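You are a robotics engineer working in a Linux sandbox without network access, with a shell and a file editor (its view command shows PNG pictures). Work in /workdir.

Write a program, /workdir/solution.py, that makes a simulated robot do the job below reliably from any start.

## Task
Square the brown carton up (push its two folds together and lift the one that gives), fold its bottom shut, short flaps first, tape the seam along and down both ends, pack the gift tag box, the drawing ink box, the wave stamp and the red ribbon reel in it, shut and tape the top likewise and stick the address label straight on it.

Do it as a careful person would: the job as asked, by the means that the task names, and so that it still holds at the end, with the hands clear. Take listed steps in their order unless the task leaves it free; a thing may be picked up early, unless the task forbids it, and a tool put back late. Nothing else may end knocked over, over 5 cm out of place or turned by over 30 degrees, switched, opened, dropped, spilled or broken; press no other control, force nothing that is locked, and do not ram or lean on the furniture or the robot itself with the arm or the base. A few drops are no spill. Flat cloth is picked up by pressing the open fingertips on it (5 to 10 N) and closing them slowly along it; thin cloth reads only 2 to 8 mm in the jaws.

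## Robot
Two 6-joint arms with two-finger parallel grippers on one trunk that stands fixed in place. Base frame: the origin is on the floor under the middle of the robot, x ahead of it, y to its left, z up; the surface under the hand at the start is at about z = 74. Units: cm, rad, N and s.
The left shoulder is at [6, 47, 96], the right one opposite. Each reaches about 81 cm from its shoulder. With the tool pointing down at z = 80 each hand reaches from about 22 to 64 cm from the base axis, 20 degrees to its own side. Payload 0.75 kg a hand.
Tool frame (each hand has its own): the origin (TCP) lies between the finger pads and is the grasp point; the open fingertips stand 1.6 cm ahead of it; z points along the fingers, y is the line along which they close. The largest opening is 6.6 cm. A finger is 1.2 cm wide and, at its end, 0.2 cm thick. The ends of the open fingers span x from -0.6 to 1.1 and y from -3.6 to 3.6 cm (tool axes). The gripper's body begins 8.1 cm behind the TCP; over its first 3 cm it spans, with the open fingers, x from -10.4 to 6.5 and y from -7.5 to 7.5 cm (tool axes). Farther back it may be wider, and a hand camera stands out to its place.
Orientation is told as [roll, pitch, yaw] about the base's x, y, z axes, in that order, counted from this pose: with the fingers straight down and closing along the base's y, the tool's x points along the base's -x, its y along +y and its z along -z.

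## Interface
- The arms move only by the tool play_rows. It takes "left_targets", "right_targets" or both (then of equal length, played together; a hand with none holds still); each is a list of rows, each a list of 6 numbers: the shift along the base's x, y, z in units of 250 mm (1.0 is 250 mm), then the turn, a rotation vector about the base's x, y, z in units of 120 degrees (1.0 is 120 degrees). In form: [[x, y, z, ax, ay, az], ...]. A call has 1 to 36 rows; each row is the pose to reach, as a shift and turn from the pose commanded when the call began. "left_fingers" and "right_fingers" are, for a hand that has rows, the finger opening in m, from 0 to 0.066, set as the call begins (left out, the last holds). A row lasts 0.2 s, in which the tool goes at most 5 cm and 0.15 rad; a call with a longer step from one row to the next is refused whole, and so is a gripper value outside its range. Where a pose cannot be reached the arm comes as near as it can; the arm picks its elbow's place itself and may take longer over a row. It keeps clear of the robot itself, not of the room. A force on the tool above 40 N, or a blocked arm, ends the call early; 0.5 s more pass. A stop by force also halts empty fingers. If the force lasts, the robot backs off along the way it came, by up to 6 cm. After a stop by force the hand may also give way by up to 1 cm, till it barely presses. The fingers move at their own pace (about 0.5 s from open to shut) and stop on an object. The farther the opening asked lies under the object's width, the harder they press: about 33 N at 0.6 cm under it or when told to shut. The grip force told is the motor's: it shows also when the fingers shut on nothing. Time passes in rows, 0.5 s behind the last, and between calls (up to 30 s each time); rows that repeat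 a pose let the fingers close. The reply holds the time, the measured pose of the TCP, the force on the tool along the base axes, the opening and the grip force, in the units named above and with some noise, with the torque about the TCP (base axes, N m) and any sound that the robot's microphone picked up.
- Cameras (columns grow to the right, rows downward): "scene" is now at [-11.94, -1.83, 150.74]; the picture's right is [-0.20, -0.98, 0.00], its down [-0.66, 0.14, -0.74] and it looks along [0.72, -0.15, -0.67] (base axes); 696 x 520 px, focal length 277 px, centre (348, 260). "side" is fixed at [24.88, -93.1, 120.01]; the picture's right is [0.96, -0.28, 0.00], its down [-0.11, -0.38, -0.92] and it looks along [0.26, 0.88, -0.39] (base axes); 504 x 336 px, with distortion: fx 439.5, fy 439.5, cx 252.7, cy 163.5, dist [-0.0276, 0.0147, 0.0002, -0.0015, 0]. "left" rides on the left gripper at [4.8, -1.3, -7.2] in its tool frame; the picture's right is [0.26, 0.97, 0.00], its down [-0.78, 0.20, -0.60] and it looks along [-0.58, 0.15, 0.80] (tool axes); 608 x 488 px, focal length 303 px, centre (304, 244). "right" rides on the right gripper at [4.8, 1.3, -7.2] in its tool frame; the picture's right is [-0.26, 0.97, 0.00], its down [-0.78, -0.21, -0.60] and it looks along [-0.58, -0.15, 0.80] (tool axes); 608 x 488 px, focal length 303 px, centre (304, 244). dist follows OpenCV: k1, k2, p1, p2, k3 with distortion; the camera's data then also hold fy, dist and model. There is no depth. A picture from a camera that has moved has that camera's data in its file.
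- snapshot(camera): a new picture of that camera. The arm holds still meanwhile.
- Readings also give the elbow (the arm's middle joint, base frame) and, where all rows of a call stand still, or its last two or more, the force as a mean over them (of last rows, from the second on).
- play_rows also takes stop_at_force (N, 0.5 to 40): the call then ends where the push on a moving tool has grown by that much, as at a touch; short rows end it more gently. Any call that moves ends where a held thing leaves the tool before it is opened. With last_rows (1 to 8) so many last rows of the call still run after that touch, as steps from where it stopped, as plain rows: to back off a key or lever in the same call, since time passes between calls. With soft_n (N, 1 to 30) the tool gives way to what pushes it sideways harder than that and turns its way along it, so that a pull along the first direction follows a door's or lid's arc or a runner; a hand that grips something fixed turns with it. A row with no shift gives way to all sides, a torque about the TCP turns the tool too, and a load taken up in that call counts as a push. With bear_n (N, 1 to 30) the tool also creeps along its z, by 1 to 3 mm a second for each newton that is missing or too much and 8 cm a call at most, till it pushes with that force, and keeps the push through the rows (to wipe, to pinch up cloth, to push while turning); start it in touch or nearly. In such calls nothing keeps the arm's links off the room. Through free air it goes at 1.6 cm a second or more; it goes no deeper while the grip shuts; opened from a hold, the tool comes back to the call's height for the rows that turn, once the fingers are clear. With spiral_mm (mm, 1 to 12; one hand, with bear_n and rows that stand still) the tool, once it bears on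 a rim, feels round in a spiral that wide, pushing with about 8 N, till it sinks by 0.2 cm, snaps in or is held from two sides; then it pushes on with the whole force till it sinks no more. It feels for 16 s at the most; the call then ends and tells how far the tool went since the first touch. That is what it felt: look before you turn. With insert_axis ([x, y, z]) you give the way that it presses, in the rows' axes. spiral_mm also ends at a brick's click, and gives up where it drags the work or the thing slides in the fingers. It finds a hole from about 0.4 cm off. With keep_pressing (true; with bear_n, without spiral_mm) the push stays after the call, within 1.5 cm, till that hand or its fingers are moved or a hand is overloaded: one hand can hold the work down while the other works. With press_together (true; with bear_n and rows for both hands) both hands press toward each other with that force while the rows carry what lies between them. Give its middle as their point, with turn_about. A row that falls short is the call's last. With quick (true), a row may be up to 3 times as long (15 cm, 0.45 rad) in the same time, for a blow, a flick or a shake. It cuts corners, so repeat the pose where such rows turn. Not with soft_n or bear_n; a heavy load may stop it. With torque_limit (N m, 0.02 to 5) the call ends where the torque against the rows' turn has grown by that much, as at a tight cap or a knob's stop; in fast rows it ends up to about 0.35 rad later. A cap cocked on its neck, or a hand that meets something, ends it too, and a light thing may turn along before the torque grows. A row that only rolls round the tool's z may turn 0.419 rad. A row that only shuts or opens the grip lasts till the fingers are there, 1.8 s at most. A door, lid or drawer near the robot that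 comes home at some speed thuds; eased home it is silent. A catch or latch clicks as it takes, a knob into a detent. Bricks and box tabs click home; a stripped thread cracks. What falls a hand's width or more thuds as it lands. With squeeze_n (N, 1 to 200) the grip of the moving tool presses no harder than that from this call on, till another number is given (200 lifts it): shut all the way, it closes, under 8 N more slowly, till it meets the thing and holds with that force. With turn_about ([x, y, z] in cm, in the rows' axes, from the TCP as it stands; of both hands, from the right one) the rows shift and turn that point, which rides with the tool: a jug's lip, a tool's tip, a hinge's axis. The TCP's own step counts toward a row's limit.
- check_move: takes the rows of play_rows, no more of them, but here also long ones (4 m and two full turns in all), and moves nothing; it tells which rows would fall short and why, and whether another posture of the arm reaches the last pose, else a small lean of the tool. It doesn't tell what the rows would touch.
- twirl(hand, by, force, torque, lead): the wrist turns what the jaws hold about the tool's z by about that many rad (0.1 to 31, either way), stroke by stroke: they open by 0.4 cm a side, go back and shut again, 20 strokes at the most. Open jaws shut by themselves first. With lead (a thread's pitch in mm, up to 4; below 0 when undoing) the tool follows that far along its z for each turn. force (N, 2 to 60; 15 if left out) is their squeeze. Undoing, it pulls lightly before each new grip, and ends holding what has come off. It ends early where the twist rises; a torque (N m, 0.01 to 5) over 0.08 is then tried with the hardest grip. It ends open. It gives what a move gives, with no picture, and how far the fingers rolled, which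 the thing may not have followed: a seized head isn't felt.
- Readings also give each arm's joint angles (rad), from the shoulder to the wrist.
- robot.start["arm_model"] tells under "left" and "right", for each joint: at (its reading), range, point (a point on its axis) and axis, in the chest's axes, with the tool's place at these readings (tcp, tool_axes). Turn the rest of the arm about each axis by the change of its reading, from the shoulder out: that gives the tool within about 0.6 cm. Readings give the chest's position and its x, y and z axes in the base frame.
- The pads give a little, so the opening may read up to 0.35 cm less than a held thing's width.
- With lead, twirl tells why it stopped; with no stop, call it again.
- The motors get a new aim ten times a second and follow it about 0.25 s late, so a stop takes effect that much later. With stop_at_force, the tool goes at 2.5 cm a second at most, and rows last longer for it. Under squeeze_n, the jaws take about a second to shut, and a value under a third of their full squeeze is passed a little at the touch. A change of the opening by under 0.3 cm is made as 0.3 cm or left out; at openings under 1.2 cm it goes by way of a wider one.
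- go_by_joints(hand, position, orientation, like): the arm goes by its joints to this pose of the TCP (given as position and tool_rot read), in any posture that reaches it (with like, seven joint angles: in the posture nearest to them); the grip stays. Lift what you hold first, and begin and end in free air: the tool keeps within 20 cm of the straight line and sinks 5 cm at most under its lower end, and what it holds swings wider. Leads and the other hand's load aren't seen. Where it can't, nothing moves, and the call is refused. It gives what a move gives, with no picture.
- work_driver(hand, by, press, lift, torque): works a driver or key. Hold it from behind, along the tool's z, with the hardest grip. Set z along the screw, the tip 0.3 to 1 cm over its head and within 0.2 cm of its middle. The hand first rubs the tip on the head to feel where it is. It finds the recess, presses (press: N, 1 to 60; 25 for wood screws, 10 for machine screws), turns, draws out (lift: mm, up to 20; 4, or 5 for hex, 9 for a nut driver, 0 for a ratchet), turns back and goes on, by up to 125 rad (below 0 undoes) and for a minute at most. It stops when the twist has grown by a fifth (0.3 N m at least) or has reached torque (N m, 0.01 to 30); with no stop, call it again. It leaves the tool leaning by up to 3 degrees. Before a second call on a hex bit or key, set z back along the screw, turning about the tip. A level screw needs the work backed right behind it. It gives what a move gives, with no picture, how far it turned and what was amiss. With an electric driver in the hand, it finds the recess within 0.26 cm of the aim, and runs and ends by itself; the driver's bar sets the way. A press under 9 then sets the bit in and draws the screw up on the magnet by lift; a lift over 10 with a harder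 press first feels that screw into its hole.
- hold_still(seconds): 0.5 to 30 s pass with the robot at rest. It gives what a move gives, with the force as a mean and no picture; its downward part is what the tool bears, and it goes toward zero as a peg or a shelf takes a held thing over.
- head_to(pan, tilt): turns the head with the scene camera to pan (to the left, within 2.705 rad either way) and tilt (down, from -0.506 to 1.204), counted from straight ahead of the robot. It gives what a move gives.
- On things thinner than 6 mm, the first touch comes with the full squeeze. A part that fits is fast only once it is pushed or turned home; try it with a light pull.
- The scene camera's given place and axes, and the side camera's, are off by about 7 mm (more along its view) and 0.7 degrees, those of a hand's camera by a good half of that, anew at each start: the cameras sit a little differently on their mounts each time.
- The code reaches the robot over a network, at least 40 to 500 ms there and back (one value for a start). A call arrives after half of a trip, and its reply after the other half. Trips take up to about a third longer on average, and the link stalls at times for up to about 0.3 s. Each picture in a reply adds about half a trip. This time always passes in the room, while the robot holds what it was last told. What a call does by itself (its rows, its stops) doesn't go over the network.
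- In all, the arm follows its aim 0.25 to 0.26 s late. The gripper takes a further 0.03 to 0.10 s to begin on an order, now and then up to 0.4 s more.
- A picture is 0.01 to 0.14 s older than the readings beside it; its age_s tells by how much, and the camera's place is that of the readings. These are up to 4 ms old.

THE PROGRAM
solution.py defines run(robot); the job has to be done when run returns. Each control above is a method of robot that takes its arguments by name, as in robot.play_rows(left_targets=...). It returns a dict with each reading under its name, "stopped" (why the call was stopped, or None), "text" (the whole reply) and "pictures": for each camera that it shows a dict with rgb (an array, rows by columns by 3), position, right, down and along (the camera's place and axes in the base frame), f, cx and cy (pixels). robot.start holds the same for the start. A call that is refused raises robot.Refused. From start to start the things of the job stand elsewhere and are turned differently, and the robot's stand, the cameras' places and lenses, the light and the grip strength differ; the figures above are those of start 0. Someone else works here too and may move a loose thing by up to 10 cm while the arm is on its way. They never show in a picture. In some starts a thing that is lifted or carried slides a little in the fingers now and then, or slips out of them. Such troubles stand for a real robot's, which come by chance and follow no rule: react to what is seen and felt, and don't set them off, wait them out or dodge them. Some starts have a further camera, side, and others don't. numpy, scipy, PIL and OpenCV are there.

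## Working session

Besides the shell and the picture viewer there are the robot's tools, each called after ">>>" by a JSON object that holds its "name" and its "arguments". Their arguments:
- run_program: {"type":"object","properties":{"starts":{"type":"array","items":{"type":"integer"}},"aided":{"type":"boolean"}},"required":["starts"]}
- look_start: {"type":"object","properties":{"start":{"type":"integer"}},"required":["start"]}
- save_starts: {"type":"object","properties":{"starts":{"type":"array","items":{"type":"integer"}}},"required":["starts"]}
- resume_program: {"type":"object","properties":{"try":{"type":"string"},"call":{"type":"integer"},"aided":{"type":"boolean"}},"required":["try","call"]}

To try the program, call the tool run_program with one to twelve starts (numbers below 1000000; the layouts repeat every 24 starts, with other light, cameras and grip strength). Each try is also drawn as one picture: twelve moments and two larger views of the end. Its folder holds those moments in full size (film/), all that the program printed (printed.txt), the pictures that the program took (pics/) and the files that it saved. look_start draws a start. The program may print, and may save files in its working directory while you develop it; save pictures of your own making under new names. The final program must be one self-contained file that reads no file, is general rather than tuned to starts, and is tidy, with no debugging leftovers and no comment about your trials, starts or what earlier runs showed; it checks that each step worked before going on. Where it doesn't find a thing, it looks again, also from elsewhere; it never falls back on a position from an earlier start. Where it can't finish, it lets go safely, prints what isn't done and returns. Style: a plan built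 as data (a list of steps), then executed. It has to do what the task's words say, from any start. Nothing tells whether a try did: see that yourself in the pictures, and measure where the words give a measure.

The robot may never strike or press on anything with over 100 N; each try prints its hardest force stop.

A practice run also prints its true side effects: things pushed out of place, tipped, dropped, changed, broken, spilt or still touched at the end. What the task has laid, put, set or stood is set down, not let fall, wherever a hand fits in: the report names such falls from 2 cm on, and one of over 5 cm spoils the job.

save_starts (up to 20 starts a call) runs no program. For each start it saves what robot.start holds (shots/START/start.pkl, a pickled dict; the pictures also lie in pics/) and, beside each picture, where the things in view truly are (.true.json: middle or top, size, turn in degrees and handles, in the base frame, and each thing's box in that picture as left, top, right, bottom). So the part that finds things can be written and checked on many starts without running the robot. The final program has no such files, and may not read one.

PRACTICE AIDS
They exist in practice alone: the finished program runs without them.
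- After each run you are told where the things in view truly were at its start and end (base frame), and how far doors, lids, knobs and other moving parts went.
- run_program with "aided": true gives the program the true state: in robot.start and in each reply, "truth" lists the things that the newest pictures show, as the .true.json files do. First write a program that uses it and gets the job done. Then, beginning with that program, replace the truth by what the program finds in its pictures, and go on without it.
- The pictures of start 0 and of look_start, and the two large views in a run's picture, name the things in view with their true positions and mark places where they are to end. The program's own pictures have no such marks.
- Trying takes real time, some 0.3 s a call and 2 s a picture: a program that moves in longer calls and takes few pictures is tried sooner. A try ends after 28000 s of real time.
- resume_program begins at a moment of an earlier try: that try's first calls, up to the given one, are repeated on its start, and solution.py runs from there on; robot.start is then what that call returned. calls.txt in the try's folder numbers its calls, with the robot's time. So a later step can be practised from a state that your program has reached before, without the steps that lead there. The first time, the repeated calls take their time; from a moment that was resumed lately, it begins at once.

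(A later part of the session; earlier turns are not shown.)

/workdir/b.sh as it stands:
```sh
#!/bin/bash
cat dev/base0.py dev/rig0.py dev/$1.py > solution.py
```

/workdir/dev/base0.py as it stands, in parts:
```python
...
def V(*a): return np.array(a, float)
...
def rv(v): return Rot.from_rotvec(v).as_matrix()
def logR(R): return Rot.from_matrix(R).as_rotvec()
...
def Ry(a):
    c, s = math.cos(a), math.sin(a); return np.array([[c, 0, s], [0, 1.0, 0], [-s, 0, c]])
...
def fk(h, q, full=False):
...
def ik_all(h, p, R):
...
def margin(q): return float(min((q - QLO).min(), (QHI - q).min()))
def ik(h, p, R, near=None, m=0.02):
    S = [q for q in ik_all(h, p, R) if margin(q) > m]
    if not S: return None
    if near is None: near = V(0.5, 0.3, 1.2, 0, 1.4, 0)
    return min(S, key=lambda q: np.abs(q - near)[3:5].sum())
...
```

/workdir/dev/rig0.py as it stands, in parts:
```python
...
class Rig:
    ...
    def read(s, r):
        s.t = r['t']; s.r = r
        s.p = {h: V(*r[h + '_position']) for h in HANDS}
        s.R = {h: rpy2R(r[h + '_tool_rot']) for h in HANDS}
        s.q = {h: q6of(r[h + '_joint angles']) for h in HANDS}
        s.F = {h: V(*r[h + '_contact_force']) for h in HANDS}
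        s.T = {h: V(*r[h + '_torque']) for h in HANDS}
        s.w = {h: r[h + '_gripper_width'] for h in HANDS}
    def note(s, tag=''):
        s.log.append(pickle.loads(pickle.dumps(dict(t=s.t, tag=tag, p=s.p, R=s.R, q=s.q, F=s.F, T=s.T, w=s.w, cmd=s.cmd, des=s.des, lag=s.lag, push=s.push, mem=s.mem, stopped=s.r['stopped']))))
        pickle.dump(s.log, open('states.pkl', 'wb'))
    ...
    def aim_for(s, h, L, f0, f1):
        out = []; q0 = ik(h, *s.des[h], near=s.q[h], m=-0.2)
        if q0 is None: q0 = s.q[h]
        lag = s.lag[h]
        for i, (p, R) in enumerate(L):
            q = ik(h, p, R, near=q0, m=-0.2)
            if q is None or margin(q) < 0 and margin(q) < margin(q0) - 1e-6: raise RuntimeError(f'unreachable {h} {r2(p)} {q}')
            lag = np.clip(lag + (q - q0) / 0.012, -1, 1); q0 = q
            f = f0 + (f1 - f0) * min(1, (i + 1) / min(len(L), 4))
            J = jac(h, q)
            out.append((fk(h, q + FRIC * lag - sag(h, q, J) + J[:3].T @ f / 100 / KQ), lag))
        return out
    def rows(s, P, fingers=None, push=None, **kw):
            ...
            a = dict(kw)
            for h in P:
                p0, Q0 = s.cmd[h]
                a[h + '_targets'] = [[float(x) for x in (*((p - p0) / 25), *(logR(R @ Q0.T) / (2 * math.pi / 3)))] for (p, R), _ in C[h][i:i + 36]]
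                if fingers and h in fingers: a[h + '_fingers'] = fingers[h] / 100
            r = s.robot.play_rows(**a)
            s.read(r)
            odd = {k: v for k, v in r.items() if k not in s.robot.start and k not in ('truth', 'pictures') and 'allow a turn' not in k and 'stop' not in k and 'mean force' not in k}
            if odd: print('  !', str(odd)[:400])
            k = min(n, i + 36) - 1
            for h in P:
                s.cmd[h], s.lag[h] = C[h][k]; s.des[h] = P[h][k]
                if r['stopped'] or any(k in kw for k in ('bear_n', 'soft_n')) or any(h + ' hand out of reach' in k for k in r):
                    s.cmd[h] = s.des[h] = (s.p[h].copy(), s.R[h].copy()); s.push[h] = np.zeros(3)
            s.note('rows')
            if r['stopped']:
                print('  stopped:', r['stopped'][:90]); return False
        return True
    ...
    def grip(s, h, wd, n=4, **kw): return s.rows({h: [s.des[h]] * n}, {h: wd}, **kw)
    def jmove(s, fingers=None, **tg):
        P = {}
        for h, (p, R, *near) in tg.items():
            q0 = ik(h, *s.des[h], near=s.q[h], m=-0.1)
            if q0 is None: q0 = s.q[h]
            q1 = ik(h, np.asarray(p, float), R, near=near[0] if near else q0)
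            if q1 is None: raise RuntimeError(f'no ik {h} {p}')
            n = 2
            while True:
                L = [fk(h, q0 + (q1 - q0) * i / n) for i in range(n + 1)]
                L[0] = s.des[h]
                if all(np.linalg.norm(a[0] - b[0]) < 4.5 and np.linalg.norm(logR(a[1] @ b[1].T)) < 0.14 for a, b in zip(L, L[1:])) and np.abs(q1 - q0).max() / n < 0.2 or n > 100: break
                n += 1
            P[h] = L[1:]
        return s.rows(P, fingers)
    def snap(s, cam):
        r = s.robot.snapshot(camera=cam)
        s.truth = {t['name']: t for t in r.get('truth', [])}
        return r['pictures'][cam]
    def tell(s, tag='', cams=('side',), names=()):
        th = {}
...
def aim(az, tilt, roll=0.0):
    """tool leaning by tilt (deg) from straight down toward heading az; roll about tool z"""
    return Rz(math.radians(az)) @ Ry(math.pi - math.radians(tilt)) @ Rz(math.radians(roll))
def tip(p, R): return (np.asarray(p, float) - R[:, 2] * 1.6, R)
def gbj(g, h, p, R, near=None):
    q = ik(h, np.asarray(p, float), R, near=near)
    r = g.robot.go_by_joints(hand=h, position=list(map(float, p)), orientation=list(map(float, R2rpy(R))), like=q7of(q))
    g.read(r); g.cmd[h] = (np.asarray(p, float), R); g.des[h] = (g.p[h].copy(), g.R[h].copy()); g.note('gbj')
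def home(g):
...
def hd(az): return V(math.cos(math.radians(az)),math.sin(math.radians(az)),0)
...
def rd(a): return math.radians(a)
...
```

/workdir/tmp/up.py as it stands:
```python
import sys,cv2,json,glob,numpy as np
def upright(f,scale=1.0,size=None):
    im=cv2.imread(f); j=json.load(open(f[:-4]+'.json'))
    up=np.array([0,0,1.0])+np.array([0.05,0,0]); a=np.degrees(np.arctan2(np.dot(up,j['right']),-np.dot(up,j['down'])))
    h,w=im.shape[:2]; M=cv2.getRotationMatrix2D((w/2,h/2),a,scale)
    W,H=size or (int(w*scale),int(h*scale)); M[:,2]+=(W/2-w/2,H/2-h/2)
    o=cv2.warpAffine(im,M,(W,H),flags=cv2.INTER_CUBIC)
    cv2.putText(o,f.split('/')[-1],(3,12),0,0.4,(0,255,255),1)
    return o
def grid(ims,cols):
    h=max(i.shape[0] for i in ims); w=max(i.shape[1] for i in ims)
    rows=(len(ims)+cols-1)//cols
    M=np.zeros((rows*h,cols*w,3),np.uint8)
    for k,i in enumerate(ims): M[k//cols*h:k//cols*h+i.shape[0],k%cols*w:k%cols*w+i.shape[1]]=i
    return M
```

View /workdir/tmp/m.png

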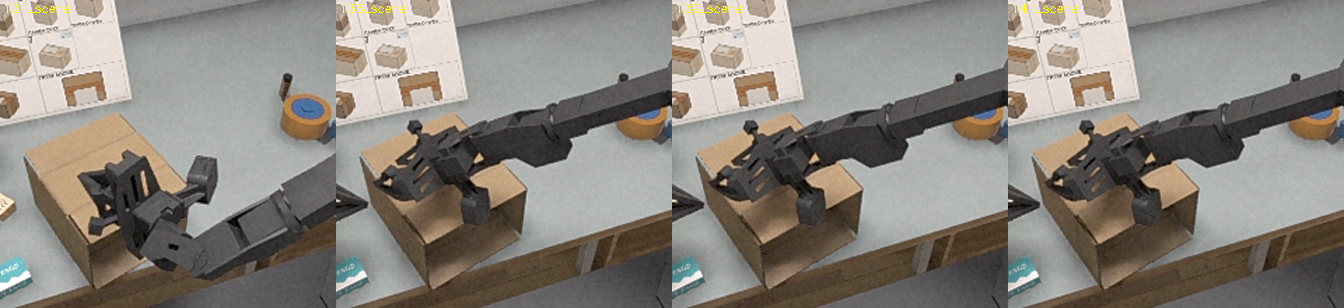

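```bash
cd /workdir; python3 - <<'E'
s=open('dev/rig0.py').read()
a=s.index("    def jmove(s"); b=s.index("    def snap(s")
s=s[:a]+'''    def jmove(s, fingers=None, **tg):
        P = {}
        for h, (p, R, *near) in tg.items():
            p = np.asarray(p, float)
            q0 = ik(h, *s.des[h], near=s.q[h], m=-0.1)
            if q0 is None: q0 = s.q[h]
            S = [q for q in ik_all(h, p, R) if margin(q) > 0.02]
            if not S: raise RuntimeError(f'no ik {h} {p}')
            q1 = min(S, key=lambda q: np.abs(q - near[0])[3:].sum()) if near else min(S, key=lambda q: abs(q[3]) + (q[4] < 0) * 1.2)
            if q0[4] * q1[4] < 0 or min(abs(q0[4]), abs(q1[4])) < 0.12:
                gbj(s, h, p, R, q1); P[h] = [(p, R)]; continue
            n = 2
            while True:
                L = [fk(h, q0 + (q1 - q0) * i / n) for i in range(n + 1)]
                L[0] = s.des[h]
                if all(np.linalg.norm(a[0] - b[0]) < 4.5 and np.linalg.norm(logR(a[1] @ b[1].T)) < 0.14 for a, b in zip(L, L[1:])) and np.abs(q1 - q0).max() / n < 0.2 or n > 100: break
                n += 1
            P[h] = L[1:]
        return s.rows(P, fingers)
'''+s[b:]
s=s.replace("            if odd: print('  !', str(odd)[:400])\n","            if odd: print('  !', str(odd)[:400])\n            if any('out of reach' in k for k in odd): raise RuntimeError('fell short')\n")
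s=s.replace("g.des[h] = (g.p[h].copy(), g.R[h].copy()); g.note('gbj')","g.des[h] = (g.p[h].copy(), g.R[h].copy()); g.push[h] = np.zeros(3); g.note('gbj')")
s=s.replace("            lag = np.clip(lag + (q - q0) / 0.012, -1, 1); q0 = q\n","            if np.abs(q - q0).max() > 0.6: raise RuntimeError(f'jump {h} {q0} {q}')\n            lag = np.clip(lag + (q - q0) / 0.012, -1, 1); q0 = q\n")
open('dev/rig0.py','w').write(s)
E
./b.sh e1; python3 - <<'E'
exec(open('/workdir/dev/base0.py').read()); exec(open('/workdir/dev/rig0.py').read())
c=V(42.7,-11.3,81.4); u=hd(105)
for a,gm,z in ((0,30,81.4),(0,30,90.5),(30,15,90.5),(60,0,90.5),(90,-15,90.5),(90,-15,86)):
    R=rv(u*rd(a))@aim(105,90)@Ry(rd(gm)); print(a,R[:,2],ik_all('right',*tip(V(*c[:2],z)-u*10.6,R))[0], ik_all('left',*tip(V(*c[:2],z)+u*10.6,aim(-75,58)))[0])
E
```

```text
0 [-0.22  0.84 -0.5 ] [ 0.17  0.73  1.66  1.14  1.25 -2.35] [ 0.8   0.66  1.8   2.1   0.49 -2.44]
0 [-0.22  0.84 -0.5 ] [ 0.17  0.54  1.65  1.08  1.35 -2.16] [ 0.8   0.45  1.78  1.66  0.42 -1.96]
30 [-0.38  0.9  -0.22] [ 0.13  0.74  1.51  1.23  1.63 -1.75] [ 0.8   0.45  1.78  1.66  0.42 -1.96]
60 [-0.26  0.97  0.  ] [ 0.1   0.78  1.64  1.45  1.68 -1.38] [ 0.8   0.45  1.78  1.66  0.42 -1.96]
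90 [-0.  1.  0.] [ 0.1   0.67  1.9   1.65  1.52 -1.  ] [ 0.8   0.45  1.78  1.66  0.42 -1.96]
90 [-0.  1.  0.] [ 0.1   0.8   1.86  1.66  1.53 -1.09] [ 0.8   0.55  1.8   1.91  0.45 -2.22]
```

```bash
cd /workdir && ls && cat dev/base0.py && cat dev/rig0.py && cat dev/e1.py
```

```text
b.sh
dev
pics
runs
shots
solution.py
start0
tmp
import math, time, os, sys, pickle
import numpy as np
import cv2
from scipy.spatial.transform import Rotation as Rot, Slerp

R0 = np.diag([-1.0, 1.0, -1.0])
def V(*a): return np.array(a, float)
def unit(v):
    v = np.asarray(v, float); return v / np.linalg.norm(v)
def rpy2R(r): return Rot.from_euler('xyz', r).as_matrix() @ R0
def R2rpy(R): return Rot.from_matrix(R @ R0).as_euler('xyz')
def rv(v): return Rot.from_rotvec(v).as_matrix()
def logR(R): return Rot.from_matrix(R).as_rotvec()
def frame(z, y=None, x=None):
    z = unit(z)
    if y is not None:
        y = unit(np.asarray(y, float) - z * np.dot(y, z)); x = np.cross(y, z)
    else:
        x = unit(np.asarray(x, float) - z * np.dot(x, z)); y = np.cross(z, x)
    return np.column_stack([x, y, z])
CAM = {'left': (V(4.8,-1.3,-7.2), np.column_stack([unit([0.26,0.97,0]), unit([-0.78,0.2,-0.6]), unit([-0.58,0.15,0.8])])),
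       'right': (V(4.8,1.3,-7.2), np.column_stack([unit([-0.26,0.97,0]), unit([-0.78,-0.21,-0.6]), unit([-0.58,-0.15,0.8])]))}
def look_pose(h, eye, target, down):
    c, C = CAM[h]
    C = Rot.from_matrix(C).as_matrix()
    W = frame(np.asarray(target,float) - eye, y=down)
    R = W @ C.T
    return np.asarray(eye,float) - R @ c, R

def Rz(a):
    c, s = math.cos(a), math.sin(a); return np.array([[c, -s, 0], [s, c, 0], [0, 0, 1.0]])
def Ry(a):
    c, s = math.cos(a), math.sin(a); return np.array([[c, 0, s], [0, 1.0, 0], [-s, 0, c]])
def Rx(a):
    c, s = math.cos(a), math.sin(a); return np.array([[1.0, 0, 0], [0, c, -s], [0, s, c]])
def wrap(a): return (a + math.pi) % (2 * math.pi) - math.pi
SH = {'left': V(6, 47, 96), 'right': V(6, -47, 96)}
SG = {'left': -1.0, 'right': 1.0}
L1, L2, L3, A1 = 30.594, 30.0, 20.0, 0.1974
QLO = V(-3.054, -1.815, 0.035, -3.054, -1.832, -3.054)
QHI = V(3.054, 1.2217, 3.106, 3.054, 2.199, 3.054)
def fk(h, q, full=False):
    s = SG[h]
    B = Rz(s * q[0])
    e = SH[h] + B @ V(math.sin(q[1] + A1), 0, math.cos(q[1] + A1)) * L1
    F = B @ Ry(q[1] + q[2])
    w = e + F[:, 2] * L2
    R = F @ Rz(s * q[3]) @ Ry(q[4]) @ Rz(s * q[5])
    p = w + R[:, 2] * L3
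    return (p, R, e, w) if full else (p, R)
def ik_all(h, p, R):
    s = SG[h]
    d = p - R[:, 2] * L3 - SH[h]
    r = math.hypot(d[0], d[1]); D = math.hypot(r, d[2])
    if D > L1 + L2 - 1e-3 or D < 5: return []
    yaw = math.atan2(d[1], d[0])
    a = math.acos((L1 * L1 + D * D - L2 * L2) / (2 * L1 * D))
    b = math.acos((L2 * L2 + D * D - L1 * L1) / (2 * L2 * D))
    t = math.atan2(r, d[2])
    q2 = t - a - A1; q3 = t + b - q2
    M = (Rz(yaw) @ Ry(q2 + q3)).T @ R
    q5 = math.acos(max(-1, min(1, M[2, 2])))
    q4 = math.atan2(M[1, 2], M[0, 2]); q6 = math.atan2(M[2, 1], -M[2, 0])
    return [V(s * yaw, q2, q3, s * q4, q5, s * q6), V(s * yaw, q2, q3, s * wrap(q4 + math.pi), -q5, s * wrap(q6 + math.pi))]
def margin(q): return float(min((q - QLO).min(), (QHI - q).min()))
def ik(h, p, R, near=None, m=0.02):
    S = [q for q in ik_all(h, p, R) if margin(q) > m]
    if not S: return None
    if near is None: near = V(0.5, 0.3, 1.2, 0, 1.4, 0)
    return min(S, key=lambda q: np.abs(q - near)[3:5].sum())
def q6of(a): return V(*[a[i] for i in (0, 1, 3, 4, 5, 6)])
def q7of(q): return [float(v) for v in (q[0], q[1], 0, q[2], q[3], q[4], q[5])]
def jac(h, q):
    s = SG[h]; p, R, e, w = fk(h, q, True)
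    B = Rz(s * q[0]); F = B @ Ry(q[1] + q[2]); G = F @ Rz(s * q[3])
    ax = [(V(0, 0, s), SH[h]), (B[:, 1], SH[h]), (B[:, 1], e), (s * F[:, 2], w), (G[:, 1], w), (s * R[:, 2], w)]
    return np.array([[*np.cross(a, p - o), *a] for a, o in ax]).T

import glob, json
HANDS = ('left', 'right')
np.set_printoptions(precision=2, suppress=True, linewidth=170)
def r2(v, n=1): return [round(float(x), n) for x in v]
FRIC = V(1.5, 10, 7, 3, 3, 4) / 1000
KQ = V(86, 270, 225, 35, 75, 20)
def sag(h, q, J):
    p, R, e, w = fk(h, q, True); d = Rz(SG[h] * q[0])[:, 0]
    a, b, c = np.dot(e - SH[h], d) / 30, np.dot(w - e, d) / 30, np.dot(p - w, d) / 20
    return V(0, 12 * a + 11 * b + 3 * c, 6 * b + 3 * c, -J[2, 3] * 0.55, -J[2, 4] * 0.25, 0) / 1000
class Rig:
    def __init__(s, robot):
        s.robot = robot; s.log = []; s.mem = {}
        s.r = robot.start
        s.read(robot.start)
        s.cmd = {h: (s.p[h].copy(), s.R[h].copy()) for h in HANDS}
        s.des = dict(s.cmd); s.lag = {h: np.zeros(6) for h in HANDS}; s.push = {h: np.zeros(3) for h in HANDS}
        if robot.start['t'] > 0:
            for f in sorted(glob.glob('/workdir/runs/*/states.pkl'), reverse=True):
                try: L = pickle.load(open(f, 'rb'))
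                except Exception: continue
                hit = [e for e in L if -2.5 < e['t'] - s.t < 0.06 and all(np.linalg.norm(e['p'][h] - s.p[h]) < 0.15 for h in HANDS)]
                if hit:
                    s.cmd = hit[-1]['cmd']; s.des = hit[-1]['des']; s.lag = hit[-1]['lag']; s.push = hit[-1]['push']; s.mem = hit[-1]['mem']; print('resumed from', f, s.t); break
            else: print('NO STATE')
    def read(s, r):
        s.t = r['t']; s.r = r
        s.p = {h: V(*r[h + '_position']) for h in HANDS}
        s.R = {h: rpy2R(r[h + '_tool_rot']) for h in HANDS}
        s.q = {h: q6of(r[h + '_joint angles']) for h in HANDS}
        s.F = {h: V(*r[h + '_contact_force']) for h in HANDS}
        s.T = {h: V(*r[h + '_torque']) for h in HANDS}
        s.w = {h: r[h + '_gripper_width'] for h in HANDS}
    def note(s, tag=''):
        s.log.append(pickle.loads(pickle.dumps(dict(t=s.t, tag=tag, p=s.p, R=s.R, q=s.q, F=s.F, T=s.T, w=s.w, cmd=s.cmd, des=s.des, lag=s.lag, push=s.push, mem=s.mem, stopped=s.r['stopped']))))
        pickle.dump(s.log, open('states.pkl', 'wb'))
    def say(s, tag='', hs=HANDS):
        print(f'[{s.t}] {tag}', *[f"{h[0].upper()} p{r2(s.p[h])} d{r2(s.p[h] - s.des[h][0])} F{r2(s.F[h], 0)} w{s.w[h]}" for h in hs])
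    def aim_for(s, h, L, f0, f1):
        out = []; q0 = ik(h, *s.des[h], near=s.q[h], m=-0.2)
        if q0 is None: q0 = s.q[h]
        lag = s.lag[h]
        for i, (p, R) in enumerate(L):
            q = ik(h, p, R, near=q0, m=-0.2)
            if q is None or margin(q) < 0 and margin(q) < margin(q0) - 1e-6: raise RuntimeError(f'unreachable {h} {r2(p)} {q}')
            if np.abs(q - q0).max() > 0.6: raise RuntimeError(f'jump {h} {q0} {q}')
            lag = np.clip(lag + (q - q0) / 0.012, -1, 1); q0 = q
            f = f0 + (f1 - f0) * min(1, (i + 1) / min(len(L), 4))
            J = jac(h, q)
            out.append((fk(h, q + FRIC * lag - sag(h, q, J) + J[:3].T @ f / 100 / KQ), lag))
        return out
    def rows(s, P, fingers=None, push=None, **kw):
        n = max(len(v) for v in P.values())
        C = {h: s.aim_for(h, L + [L[-1]] * (n - len(L)), s.push[h], V(*(push or {}).get(h, s.push[h]))) for h, L in P.items()}
        for h in P:
            s.push[h] = V(*(push or {}).get(h, s.push[h]))
            P[h] = P[h] + [P[h][-1]] * (n - len(P[h]))
        i = 0
        while i < n:
            prev = {h: C[h][i - 1][0] if i else s.cmd[h] for h in P}
            if any(np.linalg.norm(C[h][i][0][0] - prev[h][0]) > 4.95 or np.linalg.norm(logR(C[h][i][0][1] @ prev[h][1].T)) > 0.148 for h in P):
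                for h in P:
                    (p, R), lag = C[h][i]
                    C[h].insert(i, (((p + prev[h][0]) / 2, rv(logR(R @ prev[h][1].T) / 2) @ prev[h][1]), lag)); P[h].insert(i, P[h][i])
                n += 1
            else: i += 1
        for i in range(0, n, 36):
            a = dict(kw)
            for h in P:
                p0, Q0 = s.cmd[h]
                a[h + '_targets'] = [[float(x) for x in (*((p - p0) / 25), *(logR(R @ Q0.T) / (2 * math.pi / 3)))] for (p, R), _ in C[h][i:i + 36]]
                if fingers and h in fingers: a[h + '_fingers'] = fingers[h] / 100
            r = s.robot.play_rows(**a)
            s.read(r)
            odd = {k: v for k, v in r.items() if k not in s.robot.start and k not in ('truth', 'pictures') and 'allow a turn' not in k and 'stop' not in k and 'mean force' not in k}
            if odd: print('  !', str(odd)[:400])
            if any('out of reach' in k for k in odd): raise RuntimeError('fell short')
            k = min(n, i + 36) - 1
            for h in P:
                s.cmd[h], s.lag[h] = C[h][k]; s.des[h] = P[h][k]
                if r['stopped'] or any(k in kw for k in ('bear_n', 'soft_n')) or any(h + ' hand out of reach' in k for k in r):
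                    s.cmd[h] = s.des[h] = (s.p[h].copy(), s.R[h].copy()); s.push[h] = np.zeros(3)
            s.note('rows')
            if r['stopped']:
                print('  stopped:', r['stopped'][:90]); return False
        return True
    def move(s, v=15.0, w=0.6, fingers=None, hold=0, kw=None, push=None, **way):
        way = {h: ([x] if isinstance(x, tuple) else x) for h, x in way.items()}
        P = {h: [] for h in way}; cur = {h: s.des[h] for h in way}
        for k in range(max(len(x) for x in way.values())):
            tg = {}
            for h, x in way.items():
                p, R = x[min(k, len(x) - 1)]
                tg[h] = (cur[h][0] if p is None else np.asarray(p, float), cur[h][1] if R is None else R)
            n = max(1, *[math.ceil(max(np.linalg.norm(tg[h][0] - cur[h][0]) / (v * .2), np.linalg.norm(logR(tg[h][1] @ cur[h][1].T)) / (w * .2)) - 1e-6) for h in way])
            for h in way:
                d = logR(tg[h][1] @ cur[h][1].T)
                P[h] += [(cur[h][0] + (tg[h][0] - cur[h][0]) * i / n, rv(d * i / n) @ cur[h][1]) for i in range(1, n + 1)]
            cur = tg
        for h in way: P[h] += [P[h][-1]] * hold
        return s.rows(P, fingers, push, **(kw or {}))
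    def shift(s, h, d, **kw): return s.move(**{h: (s.des[h][0] + V(*d), None)}, **kw)
    def grip(s, h, wd, n=4, **kw): return s.rows({h: [s.des[h]] * n}, {h: wd}, **kw)
    def jmove(s, fingers=None, **tg):
        P = {}
        for h, (p, R, *near) in tg.items():
            p = np.asarray(p, float)
            q0 = ik(h, *s.des[h], near=s.q[h], m=-0.1)
            if q0 is None: q0 = s.q[h]
            S = [q for q in ik_all(h, p, R) if margin(q) > 0.02]
            if not S: raise RuntimeError(f'no ik {h} {p}')
            q1 = min(S, key=lambda q: np.abs(q - near[0])[3:].sum()) if near else min(S, key=lambda q: abs(q[3]) + (q[4] < 0) * 1.2)
            if q0[4] * q1[4] < 0 or min(abs(q0[4]), abs(q1[4])) < 0.12:
                gbj(s, h, p, R, q1); P[h] = [(p, R)]; continue
            n = 2
            while True:
                L = [fk(h, q0 + (q1 - q0) * i / n) for i in range(n + 1)]
                L[0] = s.des[h]
                if all(np.linalg.norm(a[0] - b[0]) < 4.5 and np.linalg.norm(logR(a[1] @ b[1].T)) < 0.14 for a, b in zip(L, L[1:])) and np.abs(q1 - q0).max() / n < 0.2 or n > 100: break
                n += 1
            P[h] = L[1:]
        return s.rows(P, fingers)
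    def snap(s, cam):
        r = s.robot.snapshot(camera=cam)
        s.truth = {t['name']: t for t in r.get('truth', [])}
        return r['pictures'][cam]
    def tell(s, tag='', cams=('side',), names=()):
        th = {}
        for c in cams:
            s.snap(c); th.update(s.truth)
        s.truth = th
        s.say(tag)
        o = []
        for n, t in sorted(th.items()):
            if 'now' in t: o.append(''.join(x[0] for x in n.split()[2:]) + f"={t['now']:.0f}")
            elif n == 'brown carton' or any(k in n for k in names): o.append(f"{n} {t.get('centre')} y{t['yaw']} t{t.get('tilt')}")
        print('     ', ' '.join(o))
def aim(az, tilt, roll=0.0):
    """tool leaning by tilt (deg) from straight down toward heading az; roll about tool z"""
    return Rz(math.radians(az)) @ Ry(math.pi - math.radians(tilt)) @ Rz(math.radians(roll))
def tip(p, R): return (np.asarray(p, float) - R[:, 2] * 1.6, R)
def gbj(g, h, p, R, near=None):
    q = ik(h, np.asarray(p, float), R, near=near)
    r = g.robot.go_by_joints(hand=h, position=list(map(float, p)), orientation=list(map(float, R2rpy(R))), like=q7of(q))
    g.read(r); g.cmd[h] = (np.asarray(p, float), R); g.des[h] = (g.p[h].copy(), g.R[h].copy()); g.push[h] = np.zeros(3); g.note('gbj')
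def home(g):
    for h in HANDS: gbj(g, h, g.p[h] + V(0, 0, 1), g.R[h], near=g.q[h])
def creep(g, h, z):
    """come down from above until the read height is z"""
    for i in range(8):
        e = g.p[h][2] - z
        if e < 0.04: return
        g.shift(h, (0, 0, -max(0.06, e * 0.8)), v=2)
def best(h, p, Rs):
    sc = [(margin(q) if (q := ik(h, np.asarray(p, float), R)) is not None else -9) for R in Rs]
    return Rs[int(np.argmax(sc))]
Z=V(0,0,1)
def gunpose(g, cams=('scene',)):
    for c in cams:
        g.snap(c)
        if 'blue tape gun' in g.truth: break
    else: return None
    t=g.truth['blue tape gun']; H=V(*t['handles'][0]); d=V(*t['centre'])-H
    from scipy.optimize import least_squares
    def res(x):
        G=rv(x); yaw=math.degrees(math.atan2(G[1,0],G[0,0]))
        return [*(G@V(9.37,1.8,0)-d)*5, math.degrees(math.acos(np.clip(G[2,2],-1,1)))-t['tilt'], ((yaw-t['yaw']+180)%360-180)*math.hypot(G[0,0],G[1,0])*.5]
    S=min((least_squares(res,Rot.random(random_state=i).as_rotvec()) for i in range(12)),key=lambda r:r.cost)
    if 'M' in g.mem and t['tilt']>3: S=least_squares(res,logR(g.R['right']@g.mem['M'].T))
    return H,rv(S.x)
def inhand(g,tag='',cams=('scene','side','right')):
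    r=gunpose(g,cams)
    if r is None: print(tag,'gun unseen'); return
    H,G=r; M=g.R['right'].T@G
    print(tag,'tcp in gun',r2(G.T@(g.p['right']-H)),'beta',round(math.degrees(math.atan2(-M[2,2],M[2,0]))),'skew',r2(np.degrees([M[1,0],M[1,2]]),0),'X',r2(G[:,0],2),'F',r2(g.F['right']),'T',r2(g.T['right'],2),'w',g.w['right'])
    return H,G
def wall(g):
    g.snap('scene'); t=g.truth
    a=[t[k]['now'] for k in ('brown carton left wall','brown carton right wall') if k in t]+[180-t[k]['now'] for k in ('brown carton back wall',) if k in t]
    return a[0], [(t[k]['centre'],t[k]['yaw'],t[k].get('tilt')) for k in ('brown carton',) if k in t]
ROLLER=V(23.5,-3.2,0)
def gunframe(az,lean):
    """roller axis level, travel toward heading az, handle leading by lean (deg) from upright"""
    s=V(math.cos(math.radians(az)),math.sin(math.radians(az)),0); l=math.radians(lean)
    X=-Z*math.cos(l)-s*math.sin(l); Y=-s*math.cos(l)+Z*math.sin(l)
    return np.column_stack([X,Y,np.cross(X,Y)])
def hold_gun(g,H,G):
    g.mem['M']=G.T@g.R['right']; g.mem['tcp']=G.T@(g.p['right']-H)
def gunat(g,r,G):
    return (r+G@(g.mem['tcp']-ROLLER), G@g.mem['M'])
def take_gun(g):
    H,G=gunpose(g); az=math.degrees(math.atan2(G[1,0],G[0,0]))
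    R=aim(az,32); p=H+G[:,0]*4.5-Z*.6
    g.jmove(right=(p-R[:,2]*7+Z*3,R),fingers={'right':5}); g.move(right=[(p-R[:,2]*4,R),(p,R)],v=6,hold=1)
    g.mem['gunhome']=(p,R)
    g.grip('right',0); g.shift('right',(0,0,22),v=8,push={'right':Z*5}); hold_gun(g,*inhand(g,'lifted'))
def hd(az): return V(math.cos(math.radians(az)),math.sin(math.radians(az)),0)
def carton(g,cams=('scene',),say=None):
    """true frame: x along the length (left wall to right wall), z bottom to top, y toward the front wall"""
    from scipy.optimize import least_squares
    T={}
    for c in cams: g.snap(c); T.update(g.truth)
    T={k[13:]:v for k,v in T.items() if k.startswith('brown carton')}
    a=[T[k]['now'] for k in ('left wall','right wall') if k in T]+[180-T[k]['now'] for k in ('back wall',) if k in T]
    th=math.radians(a[0]) if a else math.pi/2
    e=V(math.cos(th),-math.sin(th),0); n=V(math.sin(th),math.cos(th),0)
    mid={'front':-7*e+V(0,.175,0),'back':7*e-V(0,.175,0),'left':V(-10,0,0)-.175*n,'right':V(10,0,0)+.175*n}
    P=[]
    for k,t in T.items():
        w=k.split()
        if k=='': P.append((mid['front'],t['centre']))
        elif k.endswith('wall'): P.append((mid[w[0]],t['centre']))
        elif k.endswith('flap'): P.append((mid[w[0]]+Z*(5.07 if w[0] in('front','back') else 4.68)*(1 if w[1]=='top' else -1),t['pivot']))
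    A=np.array([p[0] for p in P]); B=np.array([p[1] for p in P],float)
    K=Rot.align_vectors(B-B.mean(0),A-A.mean(0))[0].as_matrix(); c=B.mean(0)-K@A.mean(0)
    fl={''.join(x[0] for x in k.split()[:2]):round(t['now']) for k,t in sorted(T.items()) if k.endswith('flap')}
    if say is not None: print(f'[{g.t}]',say,'c',r2(c),'ex',r2(K[:,0],2),'ez',r2(K[:,2],2),'th',round(math.degrees(th)),str(fl).replace("'",""),'res',round(float(np.abs(A@K.T+c-B).max()),2))
    return c,K,math.degrees(th)
def rd(a): return math.radians(a)
def azof(v): return math.degrees(math.atan2(v[1],v[0]))
def turn(g,c,u,half,ang,z1,g0=30,g1=-15,zt=90.5,f=6,lh=0,roll=0,to=None):
    """u: level unit vector from right hand to left hand; turn by ang about u"""
    az=azof(u); Rp=aim(az,90,roll); sg=1 if roll==0 else -1
    def RR(a,gam): return rv(u*rd(a))@Rp@Ry(rd(gam)*sg)
    RL=aim(az+180+lh,58,0)
    g.jmove(right=tip(c-u*(half+4)+Z*10,RR(0,g0)),left=tip(c+u*(half+4)+Z*10,RL),fingers={'left':0,'right':6})
    g.move(right=[tip(c-u*(half+3),RR(0,g0)),tip(c-u*(half+.3),RR(0,g0))],left=[tip(c+u*(half+3),RL),tip(c+u*(half+.3),RL)],v=7)
    g.move(right=g.des['right'],left=g.des['left'],push={'right':u*f,'left':-u*f},hold=5); carton(g,say='squeezed'); g.say(); g.snap('side')
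    def both(cs,As,gs,**kw): g.move(right=[tip(x-u*(half+.3),RR(a,gm)) for x,a,gm in zip(cs,As,gs)],left=[tip(x+u*(half+.3),RL) for x in cs],**kw)
    top=V(c[0],c[1],zt); both([top],[0],[g0],v=6); carton(g,say='lifted')
    n=int(abs(ang)//15); As=[ang*(i+1)/n for i in range(n)]; gs=[g0+(g1-g0)*(i+1)/n for i in range(n)]
    both([top]*(n//2),As[:n//2],gs[:n//2]); carton(g,say='half'); g.snap('side')
    both([top]*(n-n//2),As[n//2:],gs[n//2:]); carton(g,say='turned'); g.snap('side')
    e=V(c[0],c[1],z1-.2); both([e],[ang],[g1],v=4); carton(g,say='down'); g.say()
    g.move(right=g.des['right'],left=g.des['left'],push={'right':0*Z,'left':0*Z},hold=2)
    g.move(right=tip(e-u*(half+4),RR(ang,g1)),left=tip(e+u*(half+4),RL),v=6)
    g.move(right=tip(e-u*(half+6)+Z*16,RR(ang,g1)),left=tip(e+u*(half+6)+Z*16,RL))
def run(robot):
    g=Rig(robot)
    g.move(right=(g.p['right']+Z*10,None),left=(g.p['left']+V(0,5,10),None))
    c,K,th=carton(g,say='start')
    turn(g,c,-K[:,0],10.35,90,86.1)
    carton(g,say='end'); g.snap('side')
```

>>> {"name": "resume_program", "arguments": {"try": "023_start3", "call": 104, "aided": true}}

```text
start 3: the program ran to its end; ended at 143 s after 22 calls; force stops 0; side effects: none; picture: runs/025_start3/film.png
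truly, at the start (base frame, cm): brown carton middle [44.0, -13.2, 74.2], turned -66.0 degrees; gift tag box middle [34.9, 10.6, 75.5], turned -77.0 degrees; brown carton inside top [39.9, -15.0, 81.3], turned -66.0 degrees; drawing ink box middle [36.0, 21.9, 76.7], turned 27.0 degrees; wave stamp middle [53.1, 9.3, 75.3], turned -143.0 degrees; red ribbon reel middle [55.3, 19.8, 75.2], turned -104.0 degrees; address label middle [64.1, 14.3, 81.5], turned -85.0 degrees; brown carton left bottom flap middle [35.2, -13.8, 74.8], turned to 0.0 degrees (shut 90.0, open 0.0); brown carton left wall middle [42.8, -10.5, 74.8], turned to 2.0 degrees (shut 90.0, open 0.0); brown carton front bottom flap middle [36.1, -16.7, 74.2], turned to 0.0 degrees (shut 90.0, open 0.0); brown carton left top flap middle [50.3, -7.1, 74.8], turned to 0.0 degrees (shut 90.0, open 0.0); brown carton front top flap middle [51.9, -9.7, 74.2], turned to 0.0 degrees (shut 90.0, open 0.0); brown carton back bottom flap middle [41.7, -29.5, 75.1], turned to 0.0 degrees (shut 90.0, open 0.0); brown carton back wall middle [49.6, -26.0, 75.1], turned to 178.0 degrees (shut 90.0, open 0.0); brown carton back top flap middle [57.5, -22.6, 75.1], turned to 0.0 degrees (shut 90.0, open 0.0); blue tape gun middle [54.5, -46.7, 76.9], turned 22.0 degrees
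truly, at the end (base frame, cm): brown carton middle [49.6, 0.7, 75.7], turned -104.0 degrees; gift tag box middle [35.0, 12.1, 75.5], turned -73.0 degrees; brown carton inside top [45.0, 0.7, 82.8], turned -104.0 degrees; drawing ink box middle [36.0, 21.9, 76.7], turned 27.0 degrees; wave stamp middle [53.9, 11.0, 75.3], turned -137.0 degrees; red ribbon reel middle [55.3, 19.8, 75.2], turned -104.0 degrees; address label middle [64.1, 14.3, 81.5], turned -85.0 degrees; brown carton back bottom flap middle [38.9, -6.4, 85.9], turned to 7.5 degrees (shut 90.0, open 0.0); brown carton left bottom flap middle [42.8, 7.8, 82.7], turned to 1.4 degrees (shut 90.0, open 0.0); brown carton back wall middle [47.2, -8.6, 86.4], turned to 124.0 degrees (shut 90.0, open 0.0); brown carton left wall middle [50.8, 5.8, 82.7], turned to 56.0 degrees (shut 90.0, open 0.0); brown carton back top flap middle [55.6, -10.7, 86.4], turned to 0.0 degrees (shut 90.0, open 0.0); brown carton right top flap middle [53.9, -15.6, 79.3], turned to -0.0 degrees (shut 90.0, open 0.0); brown carton right wall middle [45.9, -13.6, 79.4], turned to 56.0 degrees (shut 90.0, open 0.0); brown carton front bottom flap middle [41.2, 2.9, 75.8], turned to 0.5 degrees (shut 90.0, open 0.0); brown carton right bottom flap middle [37.9, -11.7, 79.3], turned to -1.6 degrees (shut 90.0, open 0.0)
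truly, parts that move: brown carton left bottom flap turns from 90 (shut) to 0 (open) degrees: 0 at the start, 0 to 3.4 on the way, 1.4 at the end; brown carton left wall turns from 90 (shut) to 0 (open) degrees: 2 at the start, 2 to 87.1 on the way, 56 at the end; brown carton front bottom flap turns from 90 (shut) to 0 (open) degrees: 0 at the start, 0 to 1.4 on the way, 0.5 at the end; brown carton left top flap turns from 90 (shut) to 0 (open) degrees: 0 at the start, 0 to 0 on the way, 0 at the end; brown carton front top flap turns from 90 (shut) to 0 (open) degrees: 0 at the start, 0 to 0.1 on the way, 0.1 at the end; brown carton back bottom flap turns from 90 (shut) to 0 (open) degrees: 0 at the start, 0 to 9.3 on the way, 7.5 at the end; brown carton back wall turns from 90 (shut) to 0 (open) degrees: 178 at the start, 92.9 to 178 on the way, 124 at the end; brown carton back top flap turns from 90 (shut) to 0 (open) degrees: 0 at the start, 0 to 0 on the way, 0 at the end
resumed from /workdir/runs/023_start3/states.pkl 116.2
[117.6] start c [42.7, -11.3, 81.4] ex [0.26, -0.96, 0.0] ez [0.96, 0.26, 0.0] th 87 {bb: 2, bt: 0, fb: 1, ft: 0, lb: 0, lt: 0, rb: 0} res 0.06
[128.8] squeezed c [48.9, -9.7, 82.4] ex [0.24, -0.95, 0.17] ez [0.97, 0.25, 0.0] th 56 {bb: 9, fb: 0, lb: 3, lt: 0, rb: -2, rt: 0} res 0.05
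[128.8]  L p[39.5, -0.3, 82.8] d[-0.1, -0.6, 0.6] F[-0.0, 2.0, 2.0] w0.0 R p[45.5, -21.6, 82.2] d[-0.4, 1.2, 0.0] F[2.0, -0.0, -0.0] w6.0
[131.1] lifted c [46.9, -7.5, 81.1] ex [0.23, -0.97, -0.0] ez [0.97, 0.23, -0.0] th 74 {bb: 9, bt: 0, lb: 2, lt: 0, rb: -1, rt: 0} res 0.07
[133.5] half c [47.6, -7.2, 80.8] ex [0.1, -0.99, -0.0] ez [0.99, 0.1, 0.0] th 67 {bb: 9, bt: 0, fb: 0, lb: 2, rb: -1, rt: 0} res 0.04
[136.1] turned c [48.2, -7.3, 80.2] ex [-0.2, -0.98, -0.0] ez [0.98, -0.2, -0.0] th 57 {bb: 9, bt: 0, fb: 0, lb: 2, lt: 0, rb: -2} res 0.06
[138.0] down c [48.6, -5.4, 80.6] ex [-0.19, -0.95, -0.25] ez [0.98, -0.2, -0.01] th 47 {bb: 8, bt: 0, fb: 0, lb: 2, lt: 0, rb: -3} res 0.05
[138.0]  L p[39.2, -0.4, 87.5] d[-0.3, -0.7, 0.8] F[0.0, -1.0, 3.0] w0.0 R p[45.0, -21.7, 86.3] d[-0.5, 1.4, 0.4] F[-2.0, -1.0, 4.0] w5.98
[142.3] end c [48.4, -3.9, 81.0] ex [-0.24, -0.96, -0.15] ez [0.97, -0.25, 0.0] th 56 {bb: 8, bt: 0, fb: 0, lb: 1, lt: 0, rb: -2} res 0.07
```

```bash
cd /workdir && ls runs/025_start3/pics | head -30 && cat tmp/v.py && python3 tmp/v.py l side,scene 4 0.6
```

```text
132_scene.json
132_scene.png
137_scene.json
137_scene.png
138_side.json
138_side.png
140_scene.json
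140_scene.png
142_scene.json
142_scene.png
143_side.json
143_side.png
145_scene.json
145_scene.png
146_side.json
146_side.png
148_scene.json
148_scene.png
152_scene.json
152_scene.png
153_side.json
153_side.png
import sys,glob
exec(open('/workdir/tmp/up.py').read())
# usage: v.py run cam cols scale [crop x0,y0,x1,y1|-] [first] [last] [step]
run=sorted(glob.glob('/workdir/runs/*'))[-1] if sys.argv[1]=='l' else glob.glob('/workdir/runs/%03d_*'%int(sys.argv[1]))[0]
fs=sorted(f for c in sys.argv[2].split(',') for f in glob.glob(f'{run}/pics/*_{c}.png'))
fs=[f for f in fs if not f.split('/')[-1].startswith('000')]
if len(sys.argv)>6: fs=eval('fs['+sys.argv[6]+']') if ':' in sys.argv[6] else [fs[int(i)] for i in sys.argv[6].split(',')]
sc=float(sys.argv[4]); ims=[]
for f in fs:
    im=cv2.imread(f)
    if 'left' in f.split('/')[-1] or 'right' in f.split('/')[-1]: im=cv2.rotate(im,cv2.ROTATE_180)
    if len(sys.argv)>5 and sys.argv[5]!='-':
        c=list(map(int,sys.argv[5].split(','))); im=im[c[1]:c[3],c[0]:c[2]]
    im=cv2.resize(im,None,fx=sc,fy=sc,interpolation=cv2.INTER_CUBIC if sc>1 else cv2.INTER_AREA)
    im=(255*(im/255.)**0.75).astype(np.uint8)
    cv2.putText(im,f.split('/')[-1][:-4],(3,12),0,0.4,(0,255,255),1); ims.append(im)
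M=grid(ims,int(sys.argv[3])); cv2.imwrite('/workdir/tmp/m.png',M); print(run,len(ims),M.shape)
/workdir/runs/025_start3 11 (936, 1672, 3)
```

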